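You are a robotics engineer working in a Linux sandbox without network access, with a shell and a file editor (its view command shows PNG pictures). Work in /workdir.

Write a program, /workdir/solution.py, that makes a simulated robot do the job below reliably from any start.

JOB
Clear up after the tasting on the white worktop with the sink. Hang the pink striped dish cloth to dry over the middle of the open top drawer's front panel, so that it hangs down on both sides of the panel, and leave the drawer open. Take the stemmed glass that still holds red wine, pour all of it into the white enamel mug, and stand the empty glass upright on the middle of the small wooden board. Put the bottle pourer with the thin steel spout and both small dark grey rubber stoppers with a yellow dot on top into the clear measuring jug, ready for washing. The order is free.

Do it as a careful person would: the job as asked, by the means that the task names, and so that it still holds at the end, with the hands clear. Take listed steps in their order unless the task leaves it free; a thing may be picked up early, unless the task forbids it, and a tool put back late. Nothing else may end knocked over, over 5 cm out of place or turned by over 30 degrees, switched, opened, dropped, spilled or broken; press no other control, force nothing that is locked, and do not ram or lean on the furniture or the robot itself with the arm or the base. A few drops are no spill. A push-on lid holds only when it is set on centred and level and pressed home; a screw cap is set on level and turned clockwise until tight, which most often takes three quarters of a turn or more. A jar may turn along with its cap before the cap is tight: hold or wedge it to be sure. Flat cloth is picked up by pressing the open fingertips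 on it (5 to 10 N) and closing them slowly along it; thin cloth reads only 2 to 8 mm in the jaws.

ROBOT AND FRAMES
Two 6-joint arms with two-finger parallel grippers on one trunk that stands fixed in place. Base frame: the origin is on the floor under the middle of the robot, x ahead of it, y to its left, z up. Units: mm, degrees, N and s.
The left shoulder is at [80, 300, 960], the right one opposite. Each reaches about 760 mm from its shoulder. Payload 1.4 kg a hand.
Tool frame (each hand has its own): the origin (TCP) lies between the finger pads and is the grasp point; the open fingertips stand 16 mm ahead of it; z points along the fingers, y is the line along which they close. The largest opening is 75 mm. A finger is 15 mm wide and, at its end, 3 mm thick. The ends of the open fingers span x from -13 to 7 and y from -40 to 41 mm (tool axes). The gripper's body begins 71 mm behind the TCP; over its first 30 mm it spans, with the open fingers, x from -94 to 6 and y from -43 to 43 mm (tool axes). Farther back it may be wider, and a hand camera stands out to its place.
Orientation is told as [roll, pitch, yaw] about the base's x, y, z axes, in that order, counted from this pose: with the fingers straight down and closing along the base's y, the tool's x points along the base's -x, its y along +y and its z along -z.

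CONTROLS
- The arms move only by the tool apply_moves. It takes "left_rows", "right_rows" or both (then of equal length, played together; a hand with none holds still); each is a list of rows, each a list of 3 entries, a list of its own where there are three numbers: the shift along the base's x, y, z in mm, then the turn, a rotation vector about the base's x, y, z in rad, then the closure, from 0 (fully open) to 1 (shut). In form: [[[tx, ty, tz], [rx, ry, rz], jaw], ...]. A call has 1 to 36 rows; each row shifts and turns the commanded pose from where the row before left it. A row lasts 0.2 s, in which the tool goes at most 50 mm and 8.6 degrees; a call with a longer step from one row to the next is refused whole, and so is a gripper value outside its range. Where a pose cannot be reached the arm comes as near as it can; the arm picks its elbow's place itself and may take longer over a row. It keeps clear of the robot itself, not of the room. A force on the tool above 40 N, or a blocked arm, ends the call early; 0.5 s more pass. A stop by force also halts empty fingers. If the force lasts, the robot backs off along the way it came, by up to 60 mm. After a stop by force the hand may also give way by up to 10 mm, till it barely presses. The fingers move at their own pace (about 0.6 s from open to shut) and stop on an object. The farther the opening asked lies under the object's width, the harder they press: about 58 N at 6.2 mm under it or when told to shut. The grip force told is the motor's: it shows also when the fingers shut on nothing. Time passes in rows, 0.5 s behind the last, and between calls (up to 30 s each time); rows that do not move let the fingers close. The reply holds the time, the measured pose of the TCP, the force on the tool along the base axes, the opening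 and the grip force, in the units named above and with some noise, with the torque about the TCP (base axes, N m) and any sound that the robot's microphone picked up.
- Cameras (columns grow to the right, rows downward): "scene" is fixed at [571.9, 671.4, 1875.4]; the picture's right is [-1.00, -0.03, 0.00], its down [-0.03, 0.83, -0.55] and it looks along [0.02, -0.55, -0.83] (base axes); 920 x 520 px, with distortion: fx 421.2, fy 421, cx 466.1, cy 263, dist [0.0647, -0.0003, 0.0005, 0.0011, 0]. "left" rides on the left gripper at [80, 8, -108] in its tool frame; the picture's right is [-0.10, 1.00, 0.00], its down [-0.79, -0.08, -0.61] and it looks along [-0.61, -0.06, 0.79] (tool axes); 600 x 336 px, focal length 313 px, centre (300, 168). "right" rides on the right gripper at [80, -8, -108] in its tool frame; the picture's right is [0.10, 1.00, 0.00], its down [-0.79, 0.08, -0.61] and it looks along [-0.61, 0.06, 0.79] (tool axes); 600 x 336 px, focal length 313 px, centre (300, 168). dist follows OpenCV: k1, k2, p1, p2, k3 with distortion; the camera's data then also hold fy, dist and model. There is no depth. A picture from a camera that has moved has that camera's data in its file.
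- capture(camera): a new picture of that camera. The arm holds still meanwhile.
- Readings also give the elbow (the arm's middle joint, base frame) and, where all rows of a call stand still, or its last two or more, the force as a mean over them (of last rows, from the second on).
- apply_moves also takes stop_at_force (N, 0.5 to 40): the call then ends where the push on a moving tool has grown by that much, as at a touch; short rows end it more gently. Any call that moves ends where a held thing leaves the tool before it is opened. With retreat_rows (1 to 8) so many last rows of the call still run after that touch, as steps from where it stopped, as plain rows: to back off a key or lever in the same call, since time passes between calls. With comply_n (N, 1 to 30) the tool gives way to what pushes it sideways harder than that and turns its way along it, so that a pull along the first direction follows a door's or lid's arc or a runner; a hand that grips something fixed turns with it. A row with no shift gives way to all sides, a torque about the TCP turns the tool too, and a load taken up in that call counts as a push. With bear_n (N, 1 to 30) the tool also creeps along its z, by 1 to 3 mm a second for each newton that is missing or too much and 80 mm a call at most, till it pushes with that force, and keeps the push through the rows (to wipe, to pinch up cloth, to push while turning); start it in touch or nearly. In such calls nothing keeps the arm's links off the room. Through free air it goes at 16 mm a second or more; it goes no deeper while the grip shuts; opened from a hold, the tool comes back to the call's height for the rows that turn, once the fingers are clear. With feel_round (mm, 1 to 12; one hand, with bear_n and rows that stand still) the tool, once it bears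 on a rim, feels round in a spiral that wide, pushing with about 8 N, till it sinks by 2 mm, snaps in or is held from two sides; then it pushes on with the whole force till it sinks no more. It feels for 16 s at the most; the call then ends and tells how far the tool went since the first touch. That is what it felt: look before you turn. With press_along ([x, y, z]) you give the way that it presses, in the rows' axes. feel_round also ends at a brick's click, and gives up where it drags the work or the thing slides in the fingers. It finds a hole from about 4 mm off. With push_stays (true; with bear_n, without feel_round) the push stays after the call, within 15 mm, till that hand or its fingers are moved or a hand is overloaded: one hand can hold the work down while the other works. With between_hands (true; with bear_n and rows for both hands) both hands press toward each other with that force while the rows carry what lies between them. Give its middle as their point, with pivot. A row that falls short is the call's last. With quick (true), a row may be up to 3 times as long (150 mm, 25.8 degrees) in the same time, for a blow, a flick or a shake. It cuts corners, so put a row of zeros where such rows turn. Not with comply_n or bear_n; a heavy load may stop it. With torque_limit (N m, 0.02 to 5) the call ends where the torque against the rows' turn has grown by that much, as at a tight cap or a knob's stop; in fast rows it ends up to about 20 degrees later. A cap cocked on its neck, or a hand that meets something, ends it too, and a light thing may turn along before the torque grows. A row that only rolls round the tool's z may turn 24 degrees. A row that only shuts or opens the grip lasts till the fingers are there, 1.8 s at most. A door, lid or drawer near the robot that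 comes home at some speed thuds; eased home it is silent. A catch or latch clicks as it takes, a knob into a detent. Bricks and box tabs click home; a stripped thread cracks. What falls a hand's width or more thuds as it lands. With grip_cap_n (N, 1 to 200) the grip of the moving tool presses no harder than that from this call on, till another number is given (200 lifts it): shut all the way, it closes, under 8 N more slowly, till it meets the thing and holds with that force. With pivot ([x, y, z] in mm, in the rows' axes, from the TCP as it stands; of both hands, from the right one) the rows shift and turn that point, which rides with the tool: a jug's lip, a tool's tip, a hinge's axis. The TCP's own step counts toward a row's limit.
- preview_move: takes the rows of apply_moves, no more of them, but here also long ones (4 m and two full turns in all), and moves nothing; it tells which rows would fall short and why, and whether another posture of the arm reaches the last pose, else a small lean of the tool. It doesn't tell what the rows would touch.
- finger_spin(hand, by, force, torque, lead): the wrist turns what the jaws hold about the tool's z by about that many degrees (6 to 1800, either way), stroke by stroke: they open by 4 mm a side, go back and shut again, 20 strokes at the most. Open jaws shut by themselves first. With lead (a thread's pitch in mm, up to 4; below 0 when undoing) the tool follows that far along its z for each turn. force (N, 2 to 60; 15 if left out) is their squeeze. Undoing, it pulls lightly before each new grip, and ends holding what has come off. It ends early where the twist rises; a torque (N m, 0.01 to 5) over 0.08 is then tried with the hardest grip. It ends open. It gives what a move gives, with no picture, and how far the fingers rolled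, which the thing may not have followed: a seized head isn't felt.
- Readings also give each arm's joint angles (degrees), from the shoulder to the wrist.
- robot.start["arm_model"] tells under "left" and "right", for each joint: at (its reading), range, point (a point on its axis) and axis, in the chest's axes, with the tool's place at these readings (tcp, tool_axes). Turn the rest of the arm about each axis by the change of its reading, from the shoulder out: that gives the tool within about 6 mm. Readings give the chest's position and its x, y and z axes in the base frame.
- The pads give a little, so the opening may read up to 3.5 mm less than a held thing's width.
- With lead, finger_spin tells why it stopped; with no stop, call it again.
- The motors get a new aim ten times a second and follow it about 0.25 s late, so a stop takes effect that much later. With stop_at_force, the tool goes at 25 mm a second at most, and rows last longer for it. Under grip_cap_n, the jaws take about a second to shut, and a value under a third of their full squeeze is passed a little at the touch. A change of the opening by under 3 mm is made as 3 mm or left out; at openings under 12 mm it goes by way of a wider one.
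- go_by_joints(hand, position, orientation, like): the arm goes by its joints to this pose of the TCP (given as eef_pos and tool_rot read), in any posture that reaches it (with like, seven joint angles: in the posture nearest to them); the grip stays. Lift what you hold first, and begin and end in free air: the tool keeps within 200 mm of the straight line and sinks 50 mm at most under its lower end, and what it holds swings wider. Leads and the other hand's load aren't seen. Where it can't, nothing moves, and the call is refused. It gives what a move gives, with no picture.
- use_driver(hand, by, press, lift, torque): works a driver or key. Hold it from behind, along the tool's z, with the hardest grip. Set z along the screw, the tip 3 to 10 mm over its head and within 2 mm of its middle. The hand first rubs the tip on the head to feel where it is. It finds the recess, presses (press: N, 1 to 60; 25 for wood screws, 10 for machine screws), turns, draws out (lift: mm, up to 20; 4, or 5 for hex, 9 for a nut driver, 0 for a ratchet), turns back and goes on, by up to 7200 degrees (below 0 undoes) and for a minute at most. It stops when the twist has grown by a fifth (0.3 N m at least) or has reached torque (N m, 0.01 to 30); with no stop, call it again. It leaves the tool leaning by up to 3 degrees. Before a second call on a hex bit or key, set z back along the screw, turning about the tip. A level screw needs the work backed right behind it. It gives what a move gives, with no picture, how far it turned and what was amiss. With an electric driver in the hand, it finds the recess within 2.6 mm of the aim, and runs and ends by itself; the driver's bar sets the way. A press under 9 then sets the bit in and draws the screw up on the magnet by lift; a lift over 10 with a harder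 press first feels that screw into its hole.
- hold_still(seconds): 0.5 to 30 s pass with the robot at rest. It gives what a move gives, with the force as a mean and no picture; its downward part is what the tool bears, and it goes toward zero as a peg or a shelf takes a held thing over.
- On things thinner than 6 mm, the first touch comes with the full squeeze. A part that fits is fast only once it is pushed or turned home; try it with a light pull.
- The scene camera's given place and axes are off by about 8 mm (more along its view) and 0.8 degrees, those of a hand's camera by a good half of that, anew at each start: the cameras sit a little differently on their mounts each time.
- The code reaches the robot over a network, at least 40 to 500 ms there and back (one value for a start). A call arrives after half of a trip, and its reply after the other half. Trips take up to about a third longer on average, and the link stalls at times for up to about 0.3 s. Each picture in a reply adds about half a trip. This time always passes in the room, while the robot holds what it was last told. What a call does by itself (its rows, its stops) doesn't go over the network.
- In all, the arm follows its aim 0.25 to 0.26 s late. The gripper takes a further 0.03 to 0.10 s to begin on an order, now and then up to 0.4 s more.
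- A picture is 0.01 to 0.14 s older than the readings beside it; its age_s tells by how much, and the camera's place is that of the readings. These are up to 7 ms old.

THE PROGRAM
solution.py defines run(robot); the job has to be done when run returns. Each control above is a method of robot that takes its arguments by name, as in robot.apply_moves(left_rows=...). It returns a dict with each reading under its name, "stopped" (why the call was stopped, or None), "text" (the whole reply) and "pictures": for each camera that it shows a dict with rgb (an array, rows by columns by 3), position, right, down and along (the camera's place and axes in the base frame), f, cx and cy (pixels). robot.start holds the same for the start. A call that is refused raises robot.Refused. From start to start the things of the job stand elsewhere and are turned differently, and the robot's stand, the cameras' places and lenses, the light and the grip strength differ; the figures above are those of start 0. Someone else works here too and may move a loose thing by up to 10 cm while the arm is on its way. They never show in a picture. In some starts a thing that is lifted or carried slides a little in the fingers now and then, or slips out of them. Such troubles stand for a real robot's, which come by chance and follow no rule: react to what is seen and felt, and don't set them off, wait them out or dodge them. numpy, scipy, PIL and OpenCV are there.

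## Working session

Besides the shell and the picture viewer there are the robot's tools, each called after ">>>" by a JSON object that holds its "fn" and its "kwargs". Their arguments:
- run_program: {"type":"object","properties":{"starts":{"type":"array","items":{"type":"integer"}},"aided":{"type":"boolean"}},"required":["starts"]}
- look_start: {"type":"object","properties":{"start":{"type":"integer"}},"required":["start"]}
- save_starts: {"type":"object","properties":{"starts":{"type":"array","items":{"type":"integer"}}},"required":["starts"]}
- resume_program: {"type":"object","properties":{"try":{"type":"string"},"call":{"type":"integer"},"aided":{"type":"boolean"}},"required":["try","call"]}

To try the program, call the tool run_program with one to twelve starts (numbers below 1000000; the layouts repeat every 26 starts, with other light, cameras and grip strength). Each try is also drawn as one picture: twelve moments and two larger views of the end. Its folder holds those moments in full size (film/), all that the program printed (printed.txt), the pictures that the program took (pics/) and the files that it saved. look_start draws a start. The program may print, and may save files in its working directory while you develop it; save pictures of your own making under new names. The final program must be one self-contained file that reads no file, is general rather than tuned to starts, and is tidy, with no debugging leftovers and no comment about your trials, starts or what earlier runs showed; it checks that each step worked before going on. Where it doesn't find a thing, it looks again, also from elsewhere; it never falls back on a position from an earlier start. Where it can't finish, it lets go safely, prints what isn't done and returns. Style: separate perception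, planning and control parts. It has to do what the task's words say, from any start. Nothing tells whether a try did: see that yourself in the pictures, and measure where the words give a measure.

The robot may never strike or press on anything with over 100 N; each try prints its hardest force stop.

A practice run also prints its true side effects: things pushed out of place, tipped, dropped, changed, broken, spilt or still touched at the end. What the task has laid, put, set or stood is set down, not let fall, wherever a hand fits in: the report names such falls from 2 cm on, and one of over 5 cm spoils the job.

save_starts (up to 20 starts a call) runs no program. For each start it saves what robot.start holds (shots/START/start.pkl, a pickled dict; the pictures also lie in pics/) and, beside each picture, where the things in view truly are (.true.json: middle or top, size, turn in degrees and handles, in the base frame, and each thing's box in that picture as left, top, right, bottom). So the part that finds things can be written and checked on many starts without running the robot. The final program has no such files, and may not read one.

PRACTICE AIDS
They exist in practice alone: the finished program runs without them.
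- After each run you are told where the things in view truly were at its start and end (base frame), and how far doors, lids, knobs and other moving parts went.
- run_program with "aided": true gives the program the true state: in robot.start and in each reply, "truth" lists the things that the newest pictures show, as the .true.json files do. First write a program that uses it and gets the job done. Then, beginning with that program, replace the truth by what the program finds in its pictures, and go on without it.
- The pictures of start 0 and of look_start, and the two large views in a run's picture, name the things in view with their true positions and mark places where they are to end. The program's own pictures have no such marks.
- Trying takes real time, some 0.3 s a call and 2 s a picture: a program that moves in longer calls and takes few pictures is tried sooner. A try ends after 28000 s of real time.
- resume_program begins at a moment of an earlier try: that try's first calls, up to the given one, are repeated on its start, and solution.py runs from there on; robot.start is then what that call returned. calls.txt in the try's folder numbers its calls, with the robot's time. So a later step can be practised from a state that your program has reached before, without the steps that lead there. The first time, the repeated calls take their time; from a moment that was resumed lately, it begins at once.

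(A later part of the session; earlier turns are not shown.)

```bash
cd /workdir; mkdir -p v; cat > mont.py <<'E'
import sys,cv2,numpy as np
def mont(ims,cols,scale=1.0):
    h=max(i.shape[0] for i in ims); w=max(i.shape[1] for i in ims)
    rows=(len(ims)+cols-1)//cols
    o=np.zeros((rows*h,cols*w,3),np.uint8)
    for k,i in enumerate(ims):
        o[(k//cols)*h:(k//cols)*h+i.shape[0],(k%cols)*w:(k%cols)*w+i.shape[1]]=i
    if scale!=1: o=cv2.resize(o,None,fx=scale,fy=scale,interpolation=cv2.INTER_AREA if scale<1 else cv2.INTER_CUBIC)
    return o
if __name__=='__main__':
    out=sys.argv[1]; cols=int(sys.argv[2]); sc=float(sys.argv[3])
    ims=[]
    for f in sys.argv[4:]:
        i=cv2.imread(f); cv2.putText(i,f[-28:],(3,12),0,0.4,(0,255,0),1); ims.append(i)
    cv2.imwrite(out,mont(ims,cols,sc))
E
python3 mont.py v/a.png 2 1 shots/{2,4,9,12}/pics/000_scene.png
python3 -c "
import cv2
i=cv2.imread('shots/9/pics/000_scene.png'); cv2.imwrite('v/b.png',cv2.resize(i[100:480,250:700],None,fx=3,fy=3,interpolation=cv2.INTER_CUBIC))"
```

```text
(no output)
```

View /workdir/v/a.png

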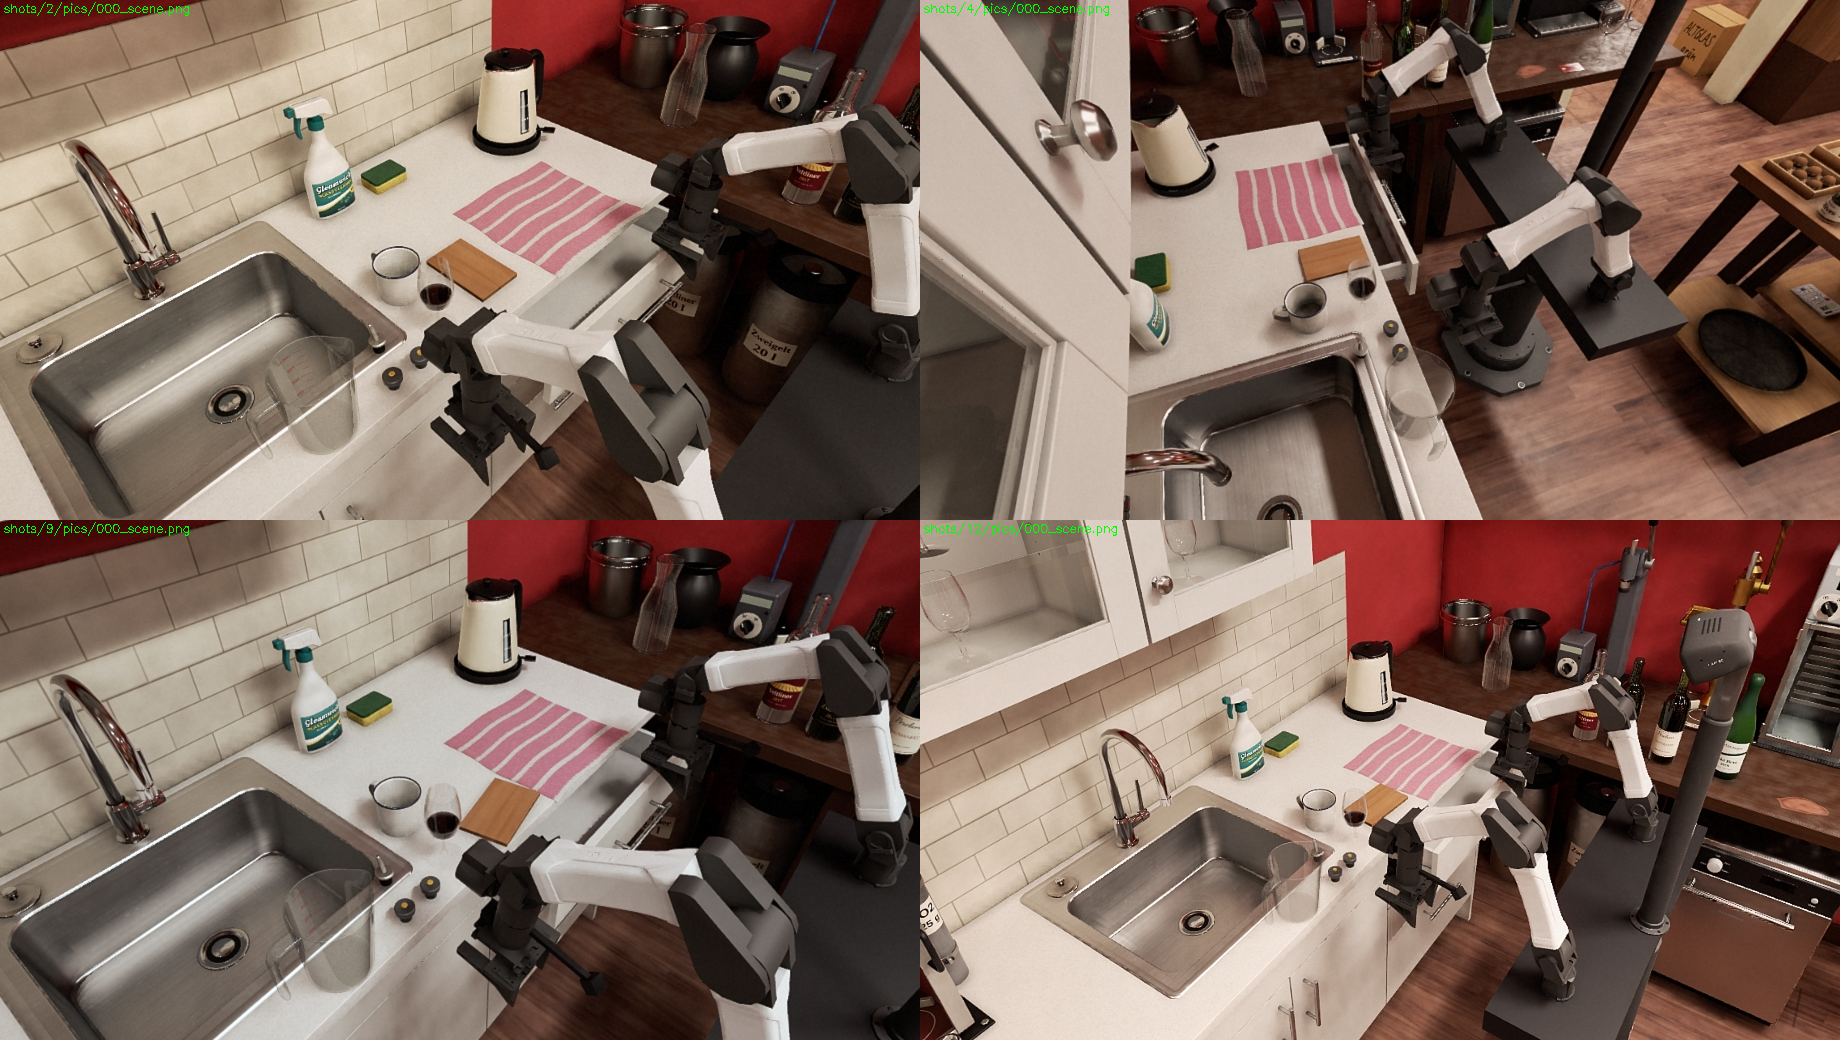

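View /workdir/v/b.png

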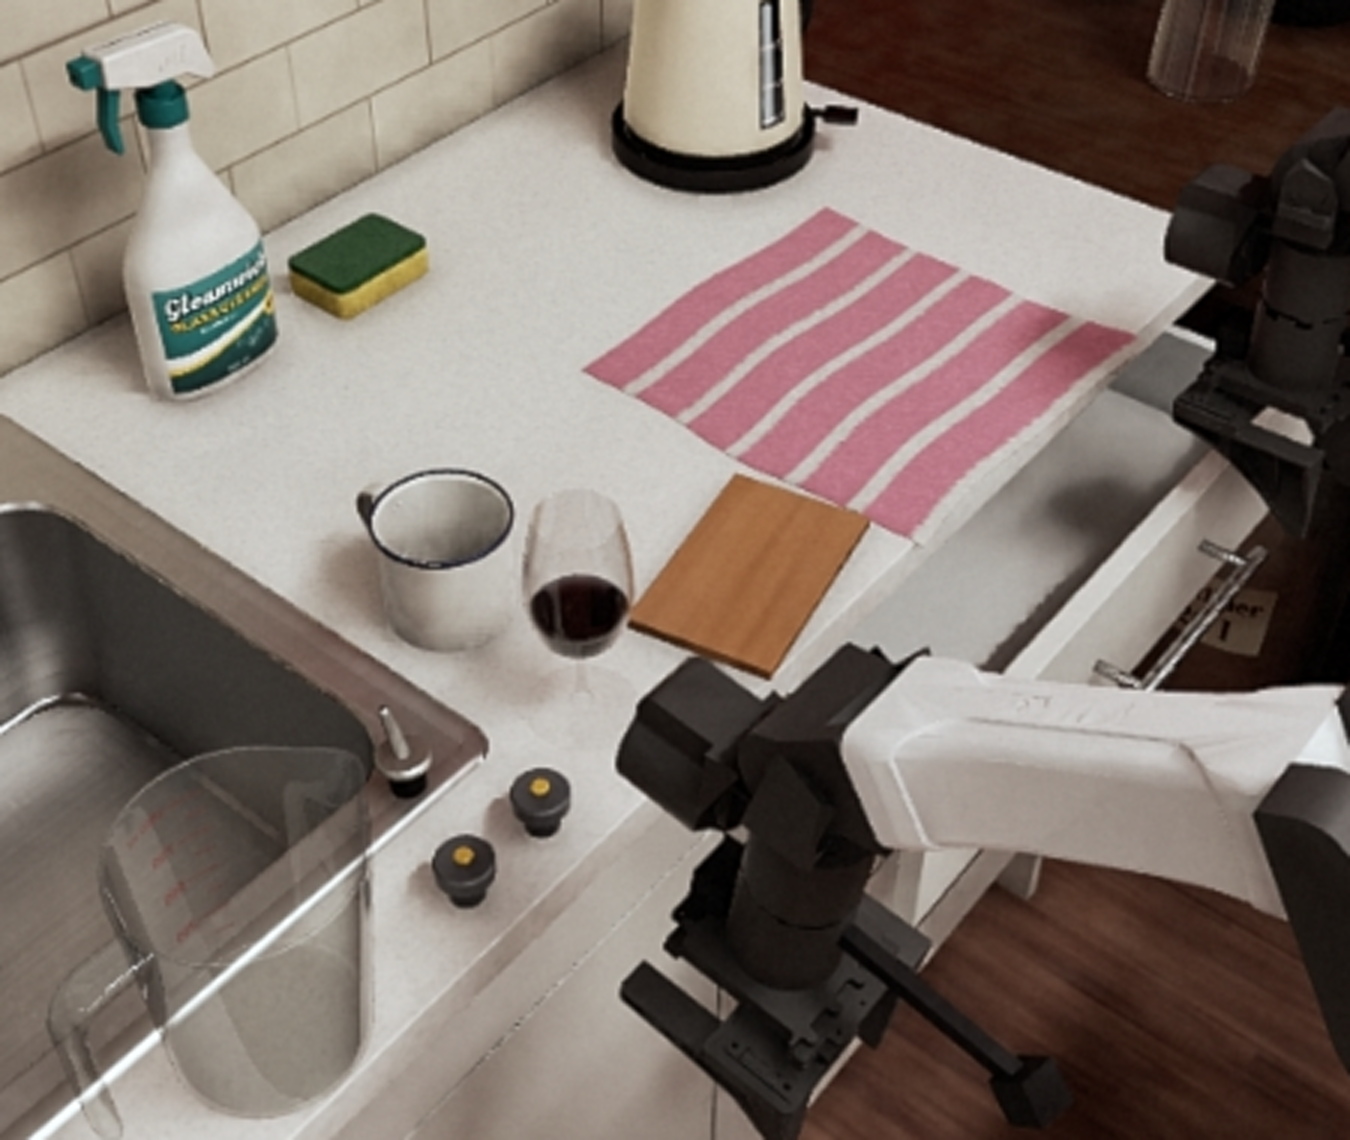

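```bash
cd /workdir; cat > kin.py <<'E'
import numpy as np, pickle
from scipy.spatial.transform import Rotation as Rot
def rv(v): return Rot.from_rotvec(v).as_matrix()
R0=np.diag([-1.,1,-1])
def tool_R(yaw,pitch,roll=0):
    return rv([0,0,np.radians(yaw)])@rv([0,-np.radians(pitch),0])@R0@rv([0,0,np.radians(roll)])
class Arm:
    def __init__(s,start,hand):
        m=start['arm_model'][hand]; k=[0,1,3,4,5,6]; s.k=k
        s.at=np.array(m['at'])[k]; s.rng=np.array(m['range'])[k]
        s.pt=np.array(m['point'])[k]+start['chest position']; s.ax=np.array(m['axis'])[k]
        s.ax/=np.linalg.norm(s.ax,axis=1)[:,None]
        s.tcp=np.array(m['tcp'])+start['chest position']; s.R=Rot.from_matrix(np.array(m['tool_axes']).T).as_matrix()
    def fk(s,q,jac=False):
        R=np.eye(3); t=np.zeros(3); P=[];A=[]
        for i in range(6):
            P.append(R@s.pt[i]+t); A.append(R@s.ax[i])
            r=rv(s.ax[i]*np.radians(q[i]-s.at[i]))
            t=t+R@(s.pt[i]-r@s.pt[i]); R=R@r
        p=R@s.tcp+t
        if jac:
            P=np.array(P);A=np.array(A)
            return p,R@s.R,np.vstack([np.cross(A,p-P).T,A.T*200]),P
        return p,R@s.R
    def ik(s,p,R,q=None):
        q=s.at.copy() if q is None else np.array(q,float)
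        for it in range(60):
            a,B,J,_=s.fk(q,True)
            e=np.r_[p-a,200*Rot.from_matrix(R@B.T).as_rotvec()]
            if np.linalg.norm(e)<0.05: break
            d=np.degrees(J.T@np.linalg.solve(J@J.T+25*np.eye(6),e))
            d*=min(1,20/np.abs(d).max())
            q=np.clip(q+d,s.rng[:,0],s.rng[:,1])
        return q,np.linalg.norm(e)
if __name__=='__main__':
    np.set_printoptions(precision=0,suppress=True)
    st=pickle.load(open('shots/0/start.pkl','rb'))
    L=Arm(st,'left'); Rr=Arm(st,'right')
    def scan(name,A,p,sy):
        yaw=np.degrees(np.arctan2(p[1]-sy,p[0]-60))
        print(name,p,'yaw',round(yaw))
        for th in (0,10,20,30,35,40,45,50,60,70,80,90):
            q,e=A.ik(np.array(p,float),tool_R(yaw,th))
            if e<1: print('    ',th,q)
    scan('stopper',L,[610,280,935],300)
    scan('pourer',L,[687,310,940],300)
    scan('glass',L,[650,200,1000],300)
    scan('board',L,[728,38,1010],300)
    scan('jug',L,[626,460,1010],300)
    scan('jugtop',L,[626,460,1090],300)
    scan('cloth r',Rr,[600,-320,920],-300)
    scan('cloth mid',Rr,[600,-200,920],-300)
    scan('cloth l',L,[600,-85,920],300)
    scan('cloth l',L,[600,-135,920],300)
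    scan('look',L,[400,300,1100],300)
E
python3 kin.py
```

```text
stopper [610, 280, 935] yaw -2
     30 [ 2. 49. 48. 53. 90. -0.]
     35 [ 2. 42. 62. 41. 90. -0.]
     40 [ 2. 37. 72. 31. 90. -0.]
     45 [ 2. 33. 81. 21. 90. -0.]
     50 [ 2. 30. 89. 11. 90. -0.]
     60 [  2.  26. 103.  -8.  90.  -0.]
     70 [  2.  25. 113. -28.  90.  -0.]
     80 [  2.  27. 121. -48.  90.  -0.]
     90 [  2.  32. 125. -68.  90.  -0.]
pourer [687, 310, 940] yaw 1
     45 [-1. 56. 41. 39. 90. -0.]
     50 [-1. 49. 56. 25. 90. -0.]
     60 [-1. 42. 76.  3. 90. -0.]
     70 [ -1.  39.  89. -18.  90.  -0.]
     80 [ -1.  39.  98. -37.  90.  -0.]
     90 [ -1.  43. 103. -56.  90.  -0.]
glass [650, 200, 1000] yaw -10
     45 [10. 48. 41. 46. 90. -0.]
     50 [10. 41. 57. 33. 90. -0.]
     60 [10. 32. 77. 11. 90. -0.]
     70 [ 10.  28.  91. -10.  90.  -0.]
     80 [ 10.  28. 102. -29.  90.  -0.]
     90 [ 10.  30. 109. -49.  90.  -0.]
board [728, 38, 1010] yaw -21
     70 [21. 70. 14. 26. 90. -0.]
     80 [21. 55. 52. -7. 90. -0.]
     90 [ 21.  54.  64. -28.  90.  -0.]
jug [626, 460, 1010] yaw 16
     45 [-16.  44.  45.  46.  90.  -0.]
     50 [-16.  38.  59.  33.  90.  -0.]
     60 [-16.  30.  79.  11.  90.  -0.]
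     70 [-16.  25.  93.  -9.  90.  -0.]
     80 [-16.  25. 104. -28.  90.  -0.]
     90 [-16.  27. 111. -48.  90.  -0.]
jugtop [626, 460, 1090] yaw 16
     60 [-16.  31.  58.  31.  90.  -0.]
     70 [-16.  24.  78.   9.  90.  -0.]
     80 [-16.  20.  92. -11.  90.  -0.]
     90 [-16.  19. 102. -31.  90.  -0.]
cloth r [600, -320, 920] yaw -2
     30 [-2. 45. 58. 47. 90.  0.]
     35 [-2. 39. 69. 36. 90.  0.]
     40 [-2. 35. 79. 26. 90.  0.]
     45 [-2. 31. 87. 16. 90.  0.]
     50 [-2. 29. 94.  7. 90.  0.]
     60 [ -2.  25. 107. -12.  90.   0.]
     70 [ -2.  25. 117. -32.  90.   0.]
     80 [ -2.  28. 124. -52.  90.   0.]
     90 [ -2.  34. 128. -72.  90.   0.]
cloth mid [600, -200, 920] yaw 10
     30 [10. 48. 53. 49. 90.  0.]
     35 [10. 42. 66. 38. 90.  0.]
     40 [10. 37. 75. 27. 90.  0.]
     45 [10. 33. 84. 18. 90.  0.]
     50 [10. 30. 92.  8. 90.  0.]
     60 [ 10.  27. 104. -11.  90.   0.]
     70 [ 10.  26. 115. -31.  90.   0.]
     80 [ 10.  29. 122. -51.  90.   0.]
     90 [ 10.  35. 126. -71.  90.   0.]
cloth l [600, -85, 920] yaw -35
     50 [35. 64. 33. 34. 90. -0.]
     60 [35. 52. 62.  6. 90. -0.]
     70 [ 35.  48.  77. -15.  90.  -0.]
     80 [ 35.  49.  86. -35.  90.  -0.]
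     90 [ 35.  52.  91. -53.  90.  -0.]
cloth l [600, -135, 920] yaw -39
     60 [39. 63. 41. 16. 90. -0.]
     70 [39. 56. 63. -9. 90. -0.]
     80 [ 39.  55.  74. -29.  90.  -0.]
     90 [ 39.  57.  80. -47.  90.  -0.]
look [400, 300, 1100] yaw 0
     20 [ 0. 13. 62. 86. 90.  0.]
     30 [ 0.  2. 77. 71. 90.  0.]
     35 [ 0. -3. 84. 64. 90.  0.]
     40 [ 0. -8. 91. 57. 90.  0.]
     45 [  0. -12.  97.  50.  90.   0.]
     50 [  0. -17. 103.  44.  90.   0.]
     60 [  0. -25. 115.  30.  90.  -0.]
     70 [  0. -32. 127.  15.  90.  -0.]
     80 [  0. -38. 138.  -0.  90.  -0.]
     90 [  0. -41. 148. -17.  90.  -0.]
```

```bash
cd /workdir; cat > solution.py <<'E'
import numpy as np, pickle
from scipy.spatial.transform import Rotation as Rot
def rv(v): return Rot.from_rotvec(v).as_matrix()
R0=np.diag([-1.,1,-1])
def tool_R(yaw,pitch,roll=0):
    return rv([0,0,np.radians(yaw)])@rv([0,-np.radians(pitch),0])@R0@rv([0,0,np.radians(roll)])
def rpyR(r): return Rot.from_euler('xyz',r,degrees=True).as_matrix()@R0
LOG=[]
def run(robot):
    s=robot.start
    cmd={h:(np.array(s[h+'_eef_pos']),rpyR(s[h+'_tool_rot'])) for h in('left','right')}
    def go(h,p,R,jaw=0,step=35,show=False):
        p0,Ra=cmd[h]; d=np.array(p,float)-p0; w=Rot.from_matrix(R@Ra.T).as_rotvec()
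        n=int(max(1,np.ceil(np.linalg.norm(d)/step),np.ceil(np.degrees(np.linalg.norm(w))/6)))
        rows=[[(d/n).tolist(),(w/n).tolist(),jaw]]*n
        r=robot.apply_moves(**{h+'_rows':rows}); cmd[h]=(np.array(p,float),R)
        if show: print(r['text'])
        e=np.degrees(Rot.from_matrix(rpyR(r[h+'_tool_rot'])@R.T).as_rotvec())
        print(h,p,'err',np.round(np.array(r[h+'_eef_pos'])-p,1),np.round(e,1),r[h+'_force'],r['stopped'],list(r['pictures']),r['time'])
        LOG.append(r); return r
    def cap(c,show=False):
        r=robot.capture(camera=c); LOG.append(r)
        if show: print(r['text'],list(r))
        return r
    go('left',[400,300,1000],tool_R(0,10),show=True)
    go('left',[400,300,1100],tool_R(0,22)); cap('left',True)
    go('left',[460,330,1060],tool_R(15,25)); cap('left')
    go('left',[460,240,1060],tool_R(-20,25)); cap('left')
    go('left',[520,290,1000],tool_R(0,30)); cap('left')
    go('left',[550,290,970],tool_R(0,35)); cap('left')
    go('left',[530,220,1010],tool_R(-10,70)); cap('left')
    go('left',[560,215,1000],tool_R(-10,80)); cap('left')
    go('left',[480,400,1100],tool_R(15,45)); cap('left')
    go('right',[380,-300,1000],tool_R(0,10))
    go('right',[350,-230,1080],tool_R(10,15)); cap('right')
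    go('right',[300,-230,980],tool_R(10,5)); cap('right')
    go('right',[500,-220,1030],tool_R(10,28)); cap('right')
    go('right',[580,-205,960],tool_R(10,33)); cap('right')
    cap('scene')
    print(robot.preview_move(left_rows=[[[300,0,0],[0,0,0],0]])['text'])
    pickle.dump(LOG,open('log.pkl','wb'))
E
```

```text
(no output)
```

>>> {"fn": "run_program", "kwargs": {"starts": [0], "aided": true}}

```text
start 0: the program ran to its end; ended at 27 s after 28 calls; force stops 0; side effects: none; picture: runs/003_start0/film.png
truly, at the start (base frame, mm): dish cloth middle [721.0, -199.0, 911.0], its own corners [[563.0, -354.0, 907.0], [865.0, -357.0, 911.0], [873.0, -53.0, 911.0], [571.0, -51.0, 910.0]], 100% lying open; used tasting glass middle [650.0, 200.0, 986.0], turned 0.0 degrees; enamel mug middle [785.0, 190.0, 950.0], turned 0.0 degrees; wooden box lid middle [717.0, 27.0, 915.0], turned 168.0 degrees; vacuum stopper middle [610.0, 280.0, 927.0], turned 0.0 degrees; measuring jug middle [626.0, 475.0, 984.0], turned 90.0 degrees; vacuum stopper middle [610.0, 340.0, 927.0], turned 0.0 degrees; bottle pourer middle [687.0, 310.0, 948.0], turned 0.0 degrees; top drawer middle [674.0, -209.0, 787.0], slid to 150.0 (shut 0.0, open 475.0); opened wine bottle middle [355.0, -665.0, 1030.0], turned 180.0 degrees; opened wine bottle middle [245.0, -665.0, 1030.0], turned 180.0 degrees
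truly, at the end (base frame, mm): dish cloth middle [721.0, -199.0, 911.0], its own corners [[563.0, -354.0, 907.0], [865.0, -357.0, 911.0], [873.0, -53.0, 911.0], [571.0, -51.0, 910.0]], 100% lying open; used tasting glass middle [650.0, 200.0, 986.0], turned 0.0 degrees; enamel mug middle [785.0, 190.0, 950.0], turned 0.0 degrees; wooden box lid middle [717.0, 27.0, 915.0], turned 168.0 degrees; vacuum stopper middle [610.0, 280.0, 927.0], turned 0.0 degrees; measuring jug middle [626.0, 475.0, 984.0], turned 90.0 degrees; vacuum stopper middle [610.0, 340.0, 927.0], turned 0.0 degrees; bottle pourer middle [687.0, 310.0, 948.0], turned 0.0 degrees; top drawer middle [674.0, -209.0, 787.0], slid to 150.0 (shut 0.0, open 475.0); kettle switch middle [908.0, -437.0, 948.0], turned to 0.0 degrees (shut 0.0, open 14.0)
truly, parts that move: top drawer slides from 0 (shut) to 475 (open) mm: 150 at the start, 150 to 150 on the way, 150 at the end; kettle switch turns from 0 (shut) to 14 (open) degrees: 0 at the start, 0 to 0 on the way, 0 at the end
time: 1.5
left_eef_pos: [399.1, 298.1, 994.0]
left_tool_rot: [-0.3, -9.4, -0.1]
left_force: [-1.3, -0.3, -3.6]
left_ft_torque: [0.0, -0.02, -0.01]
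left_width: 75.0
left_finger_force: 0.1
left_joint angles: [0.2, 15.9, 0.0, 82.3, 72.4, 89.7, 0.0]
left_elbow: [151.9, 300.0, 1214.0]
right_eef_pos: [397.8, -299.8, 884.7]
right_tool_rot: [-0.5, -0.3, 0.5]
right_force: [0.4, -0.1, -1.0]
right_ft_torque: [-0.03, 0.02, -0.04]
right_width: 75.0
right_finger_force: 0.0
right_joint angles: [0.3, 26.7, 0.0, 93.4, 59.7, 90.5, -0.2]
right_elbow: [199.0, -299.0, 1196.1]
left joints allow a turn about the tool's z of: [120.0, -120.0]
chest position: [0.0, -0.0, 960.1]
chest axes: [[1.0, 0.0, 0.0], [0.0, 1.0, 0.0], [0.0, 0.0, 1.0]]
left [400, 300, 1000] err [-0.9 -1.9 -6. ] [-0.3  0.6 -0.2] [-1.3, -0.3, -3.6] None [] 1.5
left [400, 300, 1100] err [ 1.9 -1.1 -3.6] [-0.1  0.5 -0.1] [4.6, 0.8, 2.3] None [] 2.8
taken ['stopped', 'text', 'taken', 'truth', 'pictures']
left [460, 330, 1060] err [-1.3 -2.1  3.4] [-0.1 -0.6 -0.5] [0.9, -1.3, 2.6] None [] 4.5
left [460, 240, 1060] err [-1.8  2.6  0.8] [ 0.2 -0.2  0.7] [-2.6, 1.7, -1.6] None [] 6.7
left [520, 290, 1000] err [-0.3 -1.3  6.4] [-0.4 -0.7 -0.4] [-3.2, 0.4, -0.1] None [] 8.6
left [550, 290, 970] err [ 0.1 -0.4  6.5] [-0.1 -0.5 -0.2] [-3.0, -0.1, 0.8] None [] 10.0
left [530, 220, 1010] err [ 0.5  1.8 -3.8] [-0.1  0.8  0.5] [2.9, 0.0, -1.1] None [] 12.5
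left [560, 215, 1000] err [0.2 1.4 6.1] [-0.2 -0.5  0.1] [3.5, -0.4, 1.8] None [] 14.1
left [480, 400, 1100] err [-0.7 -2.3 -0.5] [-0.5 -0.2  0. ] [-6.5, -1.7, -6.6] None [] 16.8
right [380, -300, 1000] err [-1.3  0.  -4.2] [-0.1  0.5  0.2] [2.9, 1.3, -2.1] None [] 18.6
right [350, -230, 1080] err [ 1.1  0.4 -4.5] [0.1 0.7 0.2] [-1.9, -1.5, -4.4] None [] 20.1
right [300, -230, 980] err [ 0.9 -0.4 -0.3] [-0.1  0.2  0.1] [3.9, -0.1, 1.9] None [] 22.0
right [500, -220, 1030] err [-4.9  0.6 -0.5] [-0.3  0.2 -0. ] [-8.7, -1.2, -3.8] None [] 24.3
right [580, -205, 960] err [-4.1  1.5  1.7] [-0.2  0.2 -0.1] [1.9, 1.1, 0.8] None [] 26.1
left hand would fall short: row 1 (row 1: the arm can't take that pose from this posture; short by 183.0 mm and 0.0 degrees; no clear posture reaches the last pose from here)
```

```bash
cd /workdir; ls runs/003_start0 runs/003_start0/pics | head -80; python3 mont.py v/a.png 3 1 runs/003_start0/pics/0*_left.png runs/003_start0/pics/0*_right.png
```

```text
runs/003_start0:
calls.txt
film
film.png
log.pkl
pics
printed.txt
solution.py

runs/003_start0/pics:
000_left.json
000_left.png
000_right.json
000_right.png
000_scene.json
000_scene.png
003_left.json
003_left.png
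005_left.json
005_left.png
008_left.json
008_left.png
010_left.json
010_left.png
012_left.json
012_left.png
015_left.json
015_left.png
017_left.json
017_left.png
019_left.json
019_left.png
023_right.json
023_right.png
025_right.json
025_right.png
028_right.json
028_right.png
030_right.json
030_right.png
031_scene.json
031_scene.png
```

View /workdir/v/a.png

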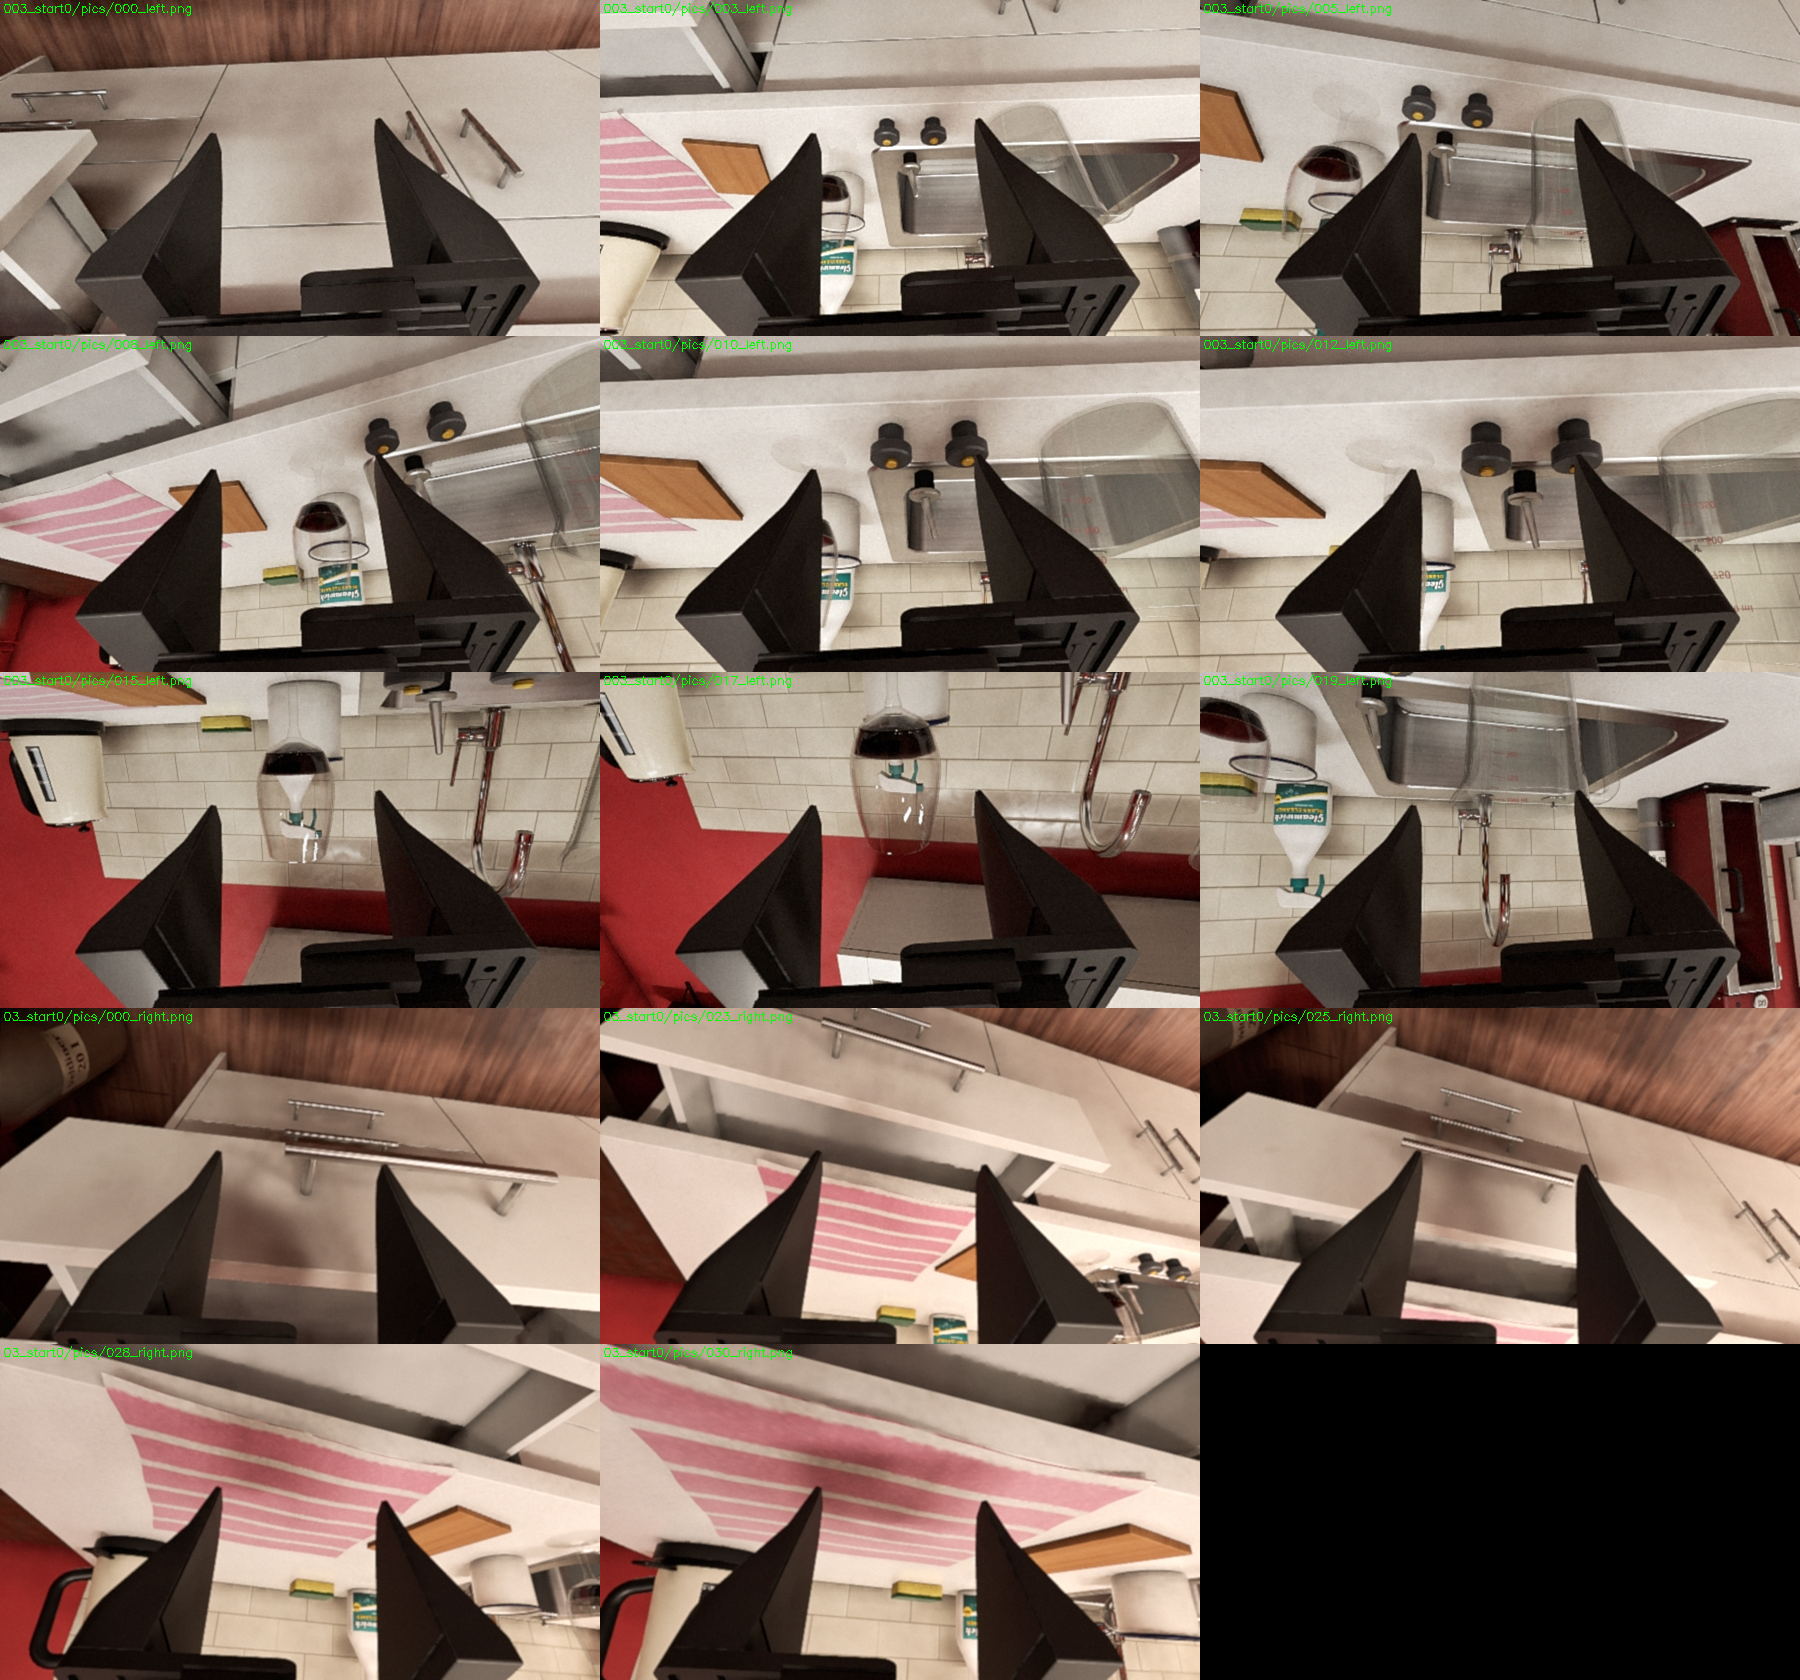

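```bash
cd /workdir; cat > e1.py <<'E'
import pickle,numpy as np,sys
from scipy.optimize import least_squares
from kin import *
np.set_printoptions(precision=1,suppress=True,linewidth=150)
L=pickle.load(open(sys.argv[1],'rb'))
for r in L:
    if not r['pictures']: continue
    c,p=list(r['pictures'].items())[0]
    print(c,p['position'],p['age_s'])
    for t in r['truth']:
        d=np.array(t['centre'])-p['position']
        z=d@p['along']
        print('    ',t['name'],t.get('box'),np.array([p['cx']+p['f']*(d@p['right'])/z,p['cy']+p['f']*(d@p['down'])/z]))
E
python3 e1.py runs/003_start0/log.pkl | head -60; cat runs/003_start0/calls.txt | head
```

```text
left [ 288.5  308.1 1167.3] 0.045
     dish cloth None [ 20.9 190.5]
     used tasting glass None [238.  195.7]
     enamel mug None [254. 211.]
     wooden box lid None [147.7 181.7]
     vacuum stopper None [294.5 136. ]
     measuring jug None [460.1 169.1]
     vacuum stopper None [341.6 132.1]
     bottle pourer None [321.1 177.6]
     top drawer None [ 22.4 116.6]
     opened wine bottle None [-1328.1   151.3]
     opened wine bottle None [-3031.8   -56.2]
left [ 342.5  307.1 1126.1] 0.024
     dish cloth None [-213.6  129.8]
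     used tasting glass None [140.1 176.9]
     enamel mug None [164.3 194. ]
     wooden box lid None [ 14.1 142.1]
     vacuum stopper None [223.8 110.9]
     measuring jug None [405.  175.1]
     vacuum stopper None [282.3 114.9]
     bottle pourer None [250.9 164.9]
     top drawer None [-201.1   16.1]
     opened wine bottle None [3215.6  530.9]
     opened wine bottle None [1780.9  433.3]
left [ 349.7  289.3 1124.2] 0.03
     dish cloth None [134.4 206.4]
     used tasting glass None [333.  184.3]
     enamel mug None [353.7 195.9]
     wooden box lid None [237.3 181.3]
     vacuum stopper None [391.3  97.6]
     measuring jug None [682.8  90.1]
     vacuum stopper None [457.9  77.5]
     bottle pourer None [433.9 144.4]
     top drawer None [122.3 138. ]
     opened wine bottle None [-421.6  280. ]
     opened wine bottle None [-696.5  267.1]
left [ 396.5  298.5 1057.5] 0.028
     dish cloth None [-81.1 183.2]
     used tasting glass None [208.4 206.8]
     enamel mug None [240.1 206.3]
     wooden box lid None [ 89.1 171.8]
     vacuum stopper None [293.8 114.8]
     measuring jug None [565.4 171.3]
     vacuum stopper None [370.6 108.2]
     bottle pourer None [333.2 171.4]
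     top drawer None [-94.   77.7]
     opened wine bottle None [-7945.9   426.2]
     opened wine bottle None [4969.6  215.5]
left [ 423.   298.6 1017.8] 0.024
     dish cloth None [-130.2  187.5]
     used tasting glass None [190.6 224.7]
     enamel mug None [231.1 207.5]
     wooden box lid None [ 59.4 174.5]
     vacuum stopper None [287.7 119.4]
     measuring jug None [610.1 187.4]
     vacuum stopper None [380.  111.3]
     bottle pourer None [333.9 176.9]
     top drawer None [-159.9   66.7]
     opened wine bottle None [40202.9 -2607.6]
     opened wine bottle None [3007.6   68.8]
1 1.5 s apply_moves
2 2.8 s apply_moves
3 3.1 s capture
4 4.5 s apply_moves
5 4.7 s capture
6 6.7 s apply_moves
7 6.9 s capture
8 8.6 s apply_moves
9 8.8 s capture
10 10.0 s apply_moves
```

```bash
cd /workdir; cat > e2.py <<'E'
import pickle,numpy as np,sys,cv2
from scipy.optimize import least_squares
from kin import *
np.set_printoptions(precision=1,suppress=True,linewidth=150)
def camR(p): return Rot.from_matrix(np.array([p['right'],p['down'],p['along']]).T).as_matrix()
def rays(p,uv):
    uv=np.asarray(uv,float).reshape(-1,2)
    if 'dist' in p:
        K=np.array([[p['f'],0,p['cx']],[0,p['fy'],p['cy']],[0,0,1]])
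        n=cv2.undistortPoints(uv[:,None],K,np.array(p['dist'],float))[:,0]
    else: n=(uv-[p['cx'],p['cy']])/p['f']
    return np.c_[n,np.ones(len(n))]
def manhattan(p,show=None):
    g=cv2.cvtColor(p['rgb'],cv2.COLOR_RGB2GRAY)
    S=cv2.createLineSegmentDetector().detect(g)[0][:,0]+0.5
    ln=np.hypot(S[:,0]-S[:,2],S[:,1]-S[:,3]); S=S[ln>18]; ln=ln[ln>18]
    a=rays(p,S[:,:2]); b=rays(p,S[:,2:]); a/=np.linalg.norm(a,axis=1)[:,None]; b/=np.linalg.norm(b,axis=1)[:,None]
    n=np.cross(a,b); n/=np.linalg.norm(n,axis=1)[:,None]
    m=a+b; m/=np.linalg.norm(m,axis=1)[:,None]
    R=camR(p)
    for tol in (6,4,3,2,1.5,1,.7,.5,.5):
        for _ in range(2):
            N=n@R.T; M=m@R.T
            s=np.sqrt(1-M**2)
            E=N/s
            k=np.abs(E).argmin(1); e=E[np.arange(len(k)),k]
            sig=np.hypot(np.radians(tol),0.4/ln)
            w=ln/(1+(e/sig)**2)**2
            J=np.cross(N,np.eye(3)[k])/s[np.arange(len(k)),k][:,None]
            H=(J*w[:,None]).T@J
            d=-np.linalg.solve(H+np.eye(3),(J*w[:,None]).T@e)
            R=rv(d)@R
    return R,np.linalg.eigvalsh(H)
def dots(rgb):
    h=cv2.cvtColor(rgb,cv2.COLOR_RGB2HSV)
    m=((h[...,0]>14)&(h[...,0]<30)&(h[...,1]>130)&(h[...,2]>80)).astype(np.uint8)
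    n,l,st,c=cv2.connectedComponentsWithStats(m)
    return [c[i]+.5 for i in range(1,n) if 8<st[i,4]<400]
if __name__=='__main__':
  L=pickle.load(open(sys.argv[1],'rb'))
  for r in L:
    if not r['pictures']: q=r; continue
    c,p=list(r['pictures'].items())[0]
    R,ev=manhattan(p)
    w=np.degrees(Rot.from_matrix(R@camR(p).T).as_rotvec())
    s=f"{c} {p['position']} rot err {w} ev {ev} q {q.get(c+'_joint angles')}"
    D=np.array(dots(p['rgb']))
    st=[np.array(t['centre'])+[0,0,17] for t in r['truth'] if t['name']=='vacuum stopper']
    A=np.zeros((3,3));B=np.zeros(3);k=0
    for X in st:
        d=(X-p['position'])@R; u=d[:2]/d[2]*p['f']+[p['cx'],p['cy']]
        if len(D) and np.linalg.norm(D-u,axis=1).min()<25:
            v=R@rays(p,D[np.linalg.norm(D-u,axis=1).argmin()])[0]; v/=np.linalg.norm(v)
            P=np.eye(3)-np.outer(v,v); A+=P;B+=P@X;k+=1
    if k==2:
        C=np.linalg.solve(A,B); s+=f' cam pos err {C-p["position"]}'
        if c!='scene':
            t=np.array(q[c+'_eef_pos']); s+=f' tcp err {C+R@camR(p).T@(t-p["position"])-t}'
    print(s)
E
python3 e2.py runs/003_start0/log.pkl
```

```text
left [ 288.5  308.1 1167.3] rot err [-0.9 -0.5  3.7] ev [ 458.1  953.5 4091. ] q [0.2, 11.2, 0.0, 64.8, 82.4, 90.0, 0.1] cam pos err [-5.4 -7.2  5.1] tcp err [-4.5 -0.9  6.1]
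left [ 342.5  307.1 1126.1] rot err [-1.2 -0.5  3.4] ev [1711.1 4430.7 5131.9] q [-3.2, 17.7, 0.0, 65.6, 71.5, 94.6, 10.3] cam pos err [-1.7 -7.5  6.8] tcp err [-2.6 -1.8  7.2]
left [ 349.7  289.3 1124.2] rot err [-1.1  0.9  3.8] ev [     670.2     3843.1 19929250.9] q [7.4, 18.7, 0.0, 64.9, 71.7, 85.3, -10.8] cam pos err [-5.7 -3.2 11.1] tcp err [-3.8  2.8 10.2]
left [ 396.5  298.5 1057.5] rot err [-1.6 -0.6  3.4] ev [2193.1 2777.9 4449.1] q [1.4, 23.3, 0.0, 72.9, 53.0, 90.2, 1.1] cam pos err [-5.6 -7.1  4.4] tcp err [-4.6 -1.2  5.9]
left [ 423.   298.6 1017.8] rot err [-1.9 -0.1  3.2] ev [ 410.6 1628.1 3627. ] q [1.4, 25.7, 0.0, 78.1, 40.7, 90.6, 1.0] cam pos err [-18.5  -6.   11.3] tcp err [-18.1  -0.3  11.7]
left [404.8 251.5 969.4] rot err [-3.4 -0.6  1.9] ev [ 366.1 3049.1 4149.7] q [9.3, 2.8, 0.0, 122.1, -14.1, 89.6, 0.2] cam pos err [-8.9 -4.2 -0.5] tcp err [-8.5  2.2  2.4]
left [443.8 245.3 944.5] rot err [-3.7  0.4  1.2] ev [ 376.5  439.2 4767.8] q [9.3, 9.1, 0.0, 126.0, -35.6, 89.5, 0.0]
left [ 349.5  372.2 1119. ] rot err [-2.5 -1.   2.5] ev [ 821.7 1060.7 4259.6] q [-12.8, 6.8, 0.0, 79.0, 49.1, 91.2, 1.9]
right [ 250.8 -256.2 1160.5] rot err [-1.   0.8  1. ] ev [ 476.  1484.6 4617.9] q [13.5, 6.5, 0.0, 74.6, 84.6, 90.6, 3.3]
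right [ 215.6 -253.6 1080.8] rot err [-0.9  0.7  1. ] ev [ 646.8  959.  3436. ] q [15.6, 0.4, 0.0, 103.6, 71.2, 90.5, 5.5]
right [ 378.9 -248.2 1088. ] rot err [-1.1  0.7  1.2] ev [1918.  4847.8 5617.1] q [10.6, 23.4, 0.0, 66.6, 62.3, 90.5, 0.5]
right [ 454.9 -233.8 1009.2] rot err [-1.  -1.7  1.3] ev [  469.   2715.8 15414.5] q [10.7, 37.3, 0.0, 62.5, 47.4, 90.5, 0.5]
scene [ 571.9  671.4 1875.4] rot err [ 0.  -0.6  0.1] ev [2041.7 4157.7 8245.1] q None
```

View /workdir/runs/003_start0/film.png

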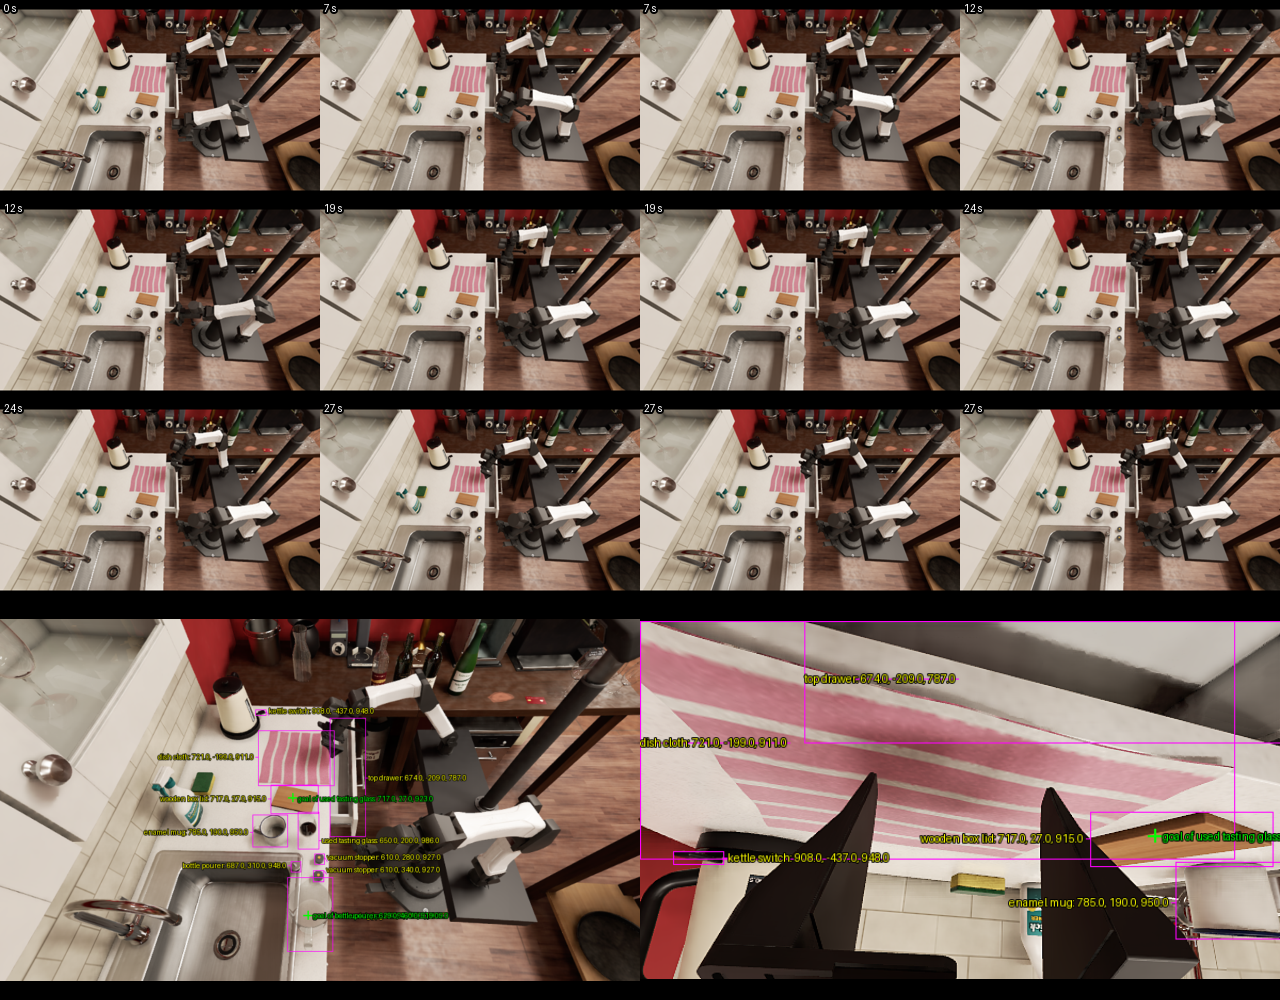

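```bash
cd /workdir; python3 - <<'E'
s=open('solution.py').read()
i=s.index("    go('left',[400,300,1000]")
open('head.py','w').write(s[:i])
s=s[:i]+'''    go('left',[400,300,1050],tool_R(0,20))
    go('left',[480,400,1300],tool_R(15,85)); cap('scene')
    go('left',[480,400,1300],tool_R(15,85,90)); cap('scene')
    go('left',[480,400,1300],tool_R(15,85,-45)); cap('scene')
    go('left',[480,400,1300],tool_R(15,85,-45),jaw=1); go('left',[480,400,1300],tool_R(15,85,-45),jaw=1);cap('scene')
    go('left',[480,400,1300],tool_R(15,85,45),jaw=1); cap('scene')
    go('left',[480,400,1300],tool_R(15,85,45),jaw=0.4,show=True);go('left',[480,400,1300],tool_R(15,85,45),jaw=0.4,show=True); cap('scene')
    pickle.dump(LOG,open('log.pkl','wb'))
'''
open('solution.py','w').write(s)
E
```

```text
(no output)
```

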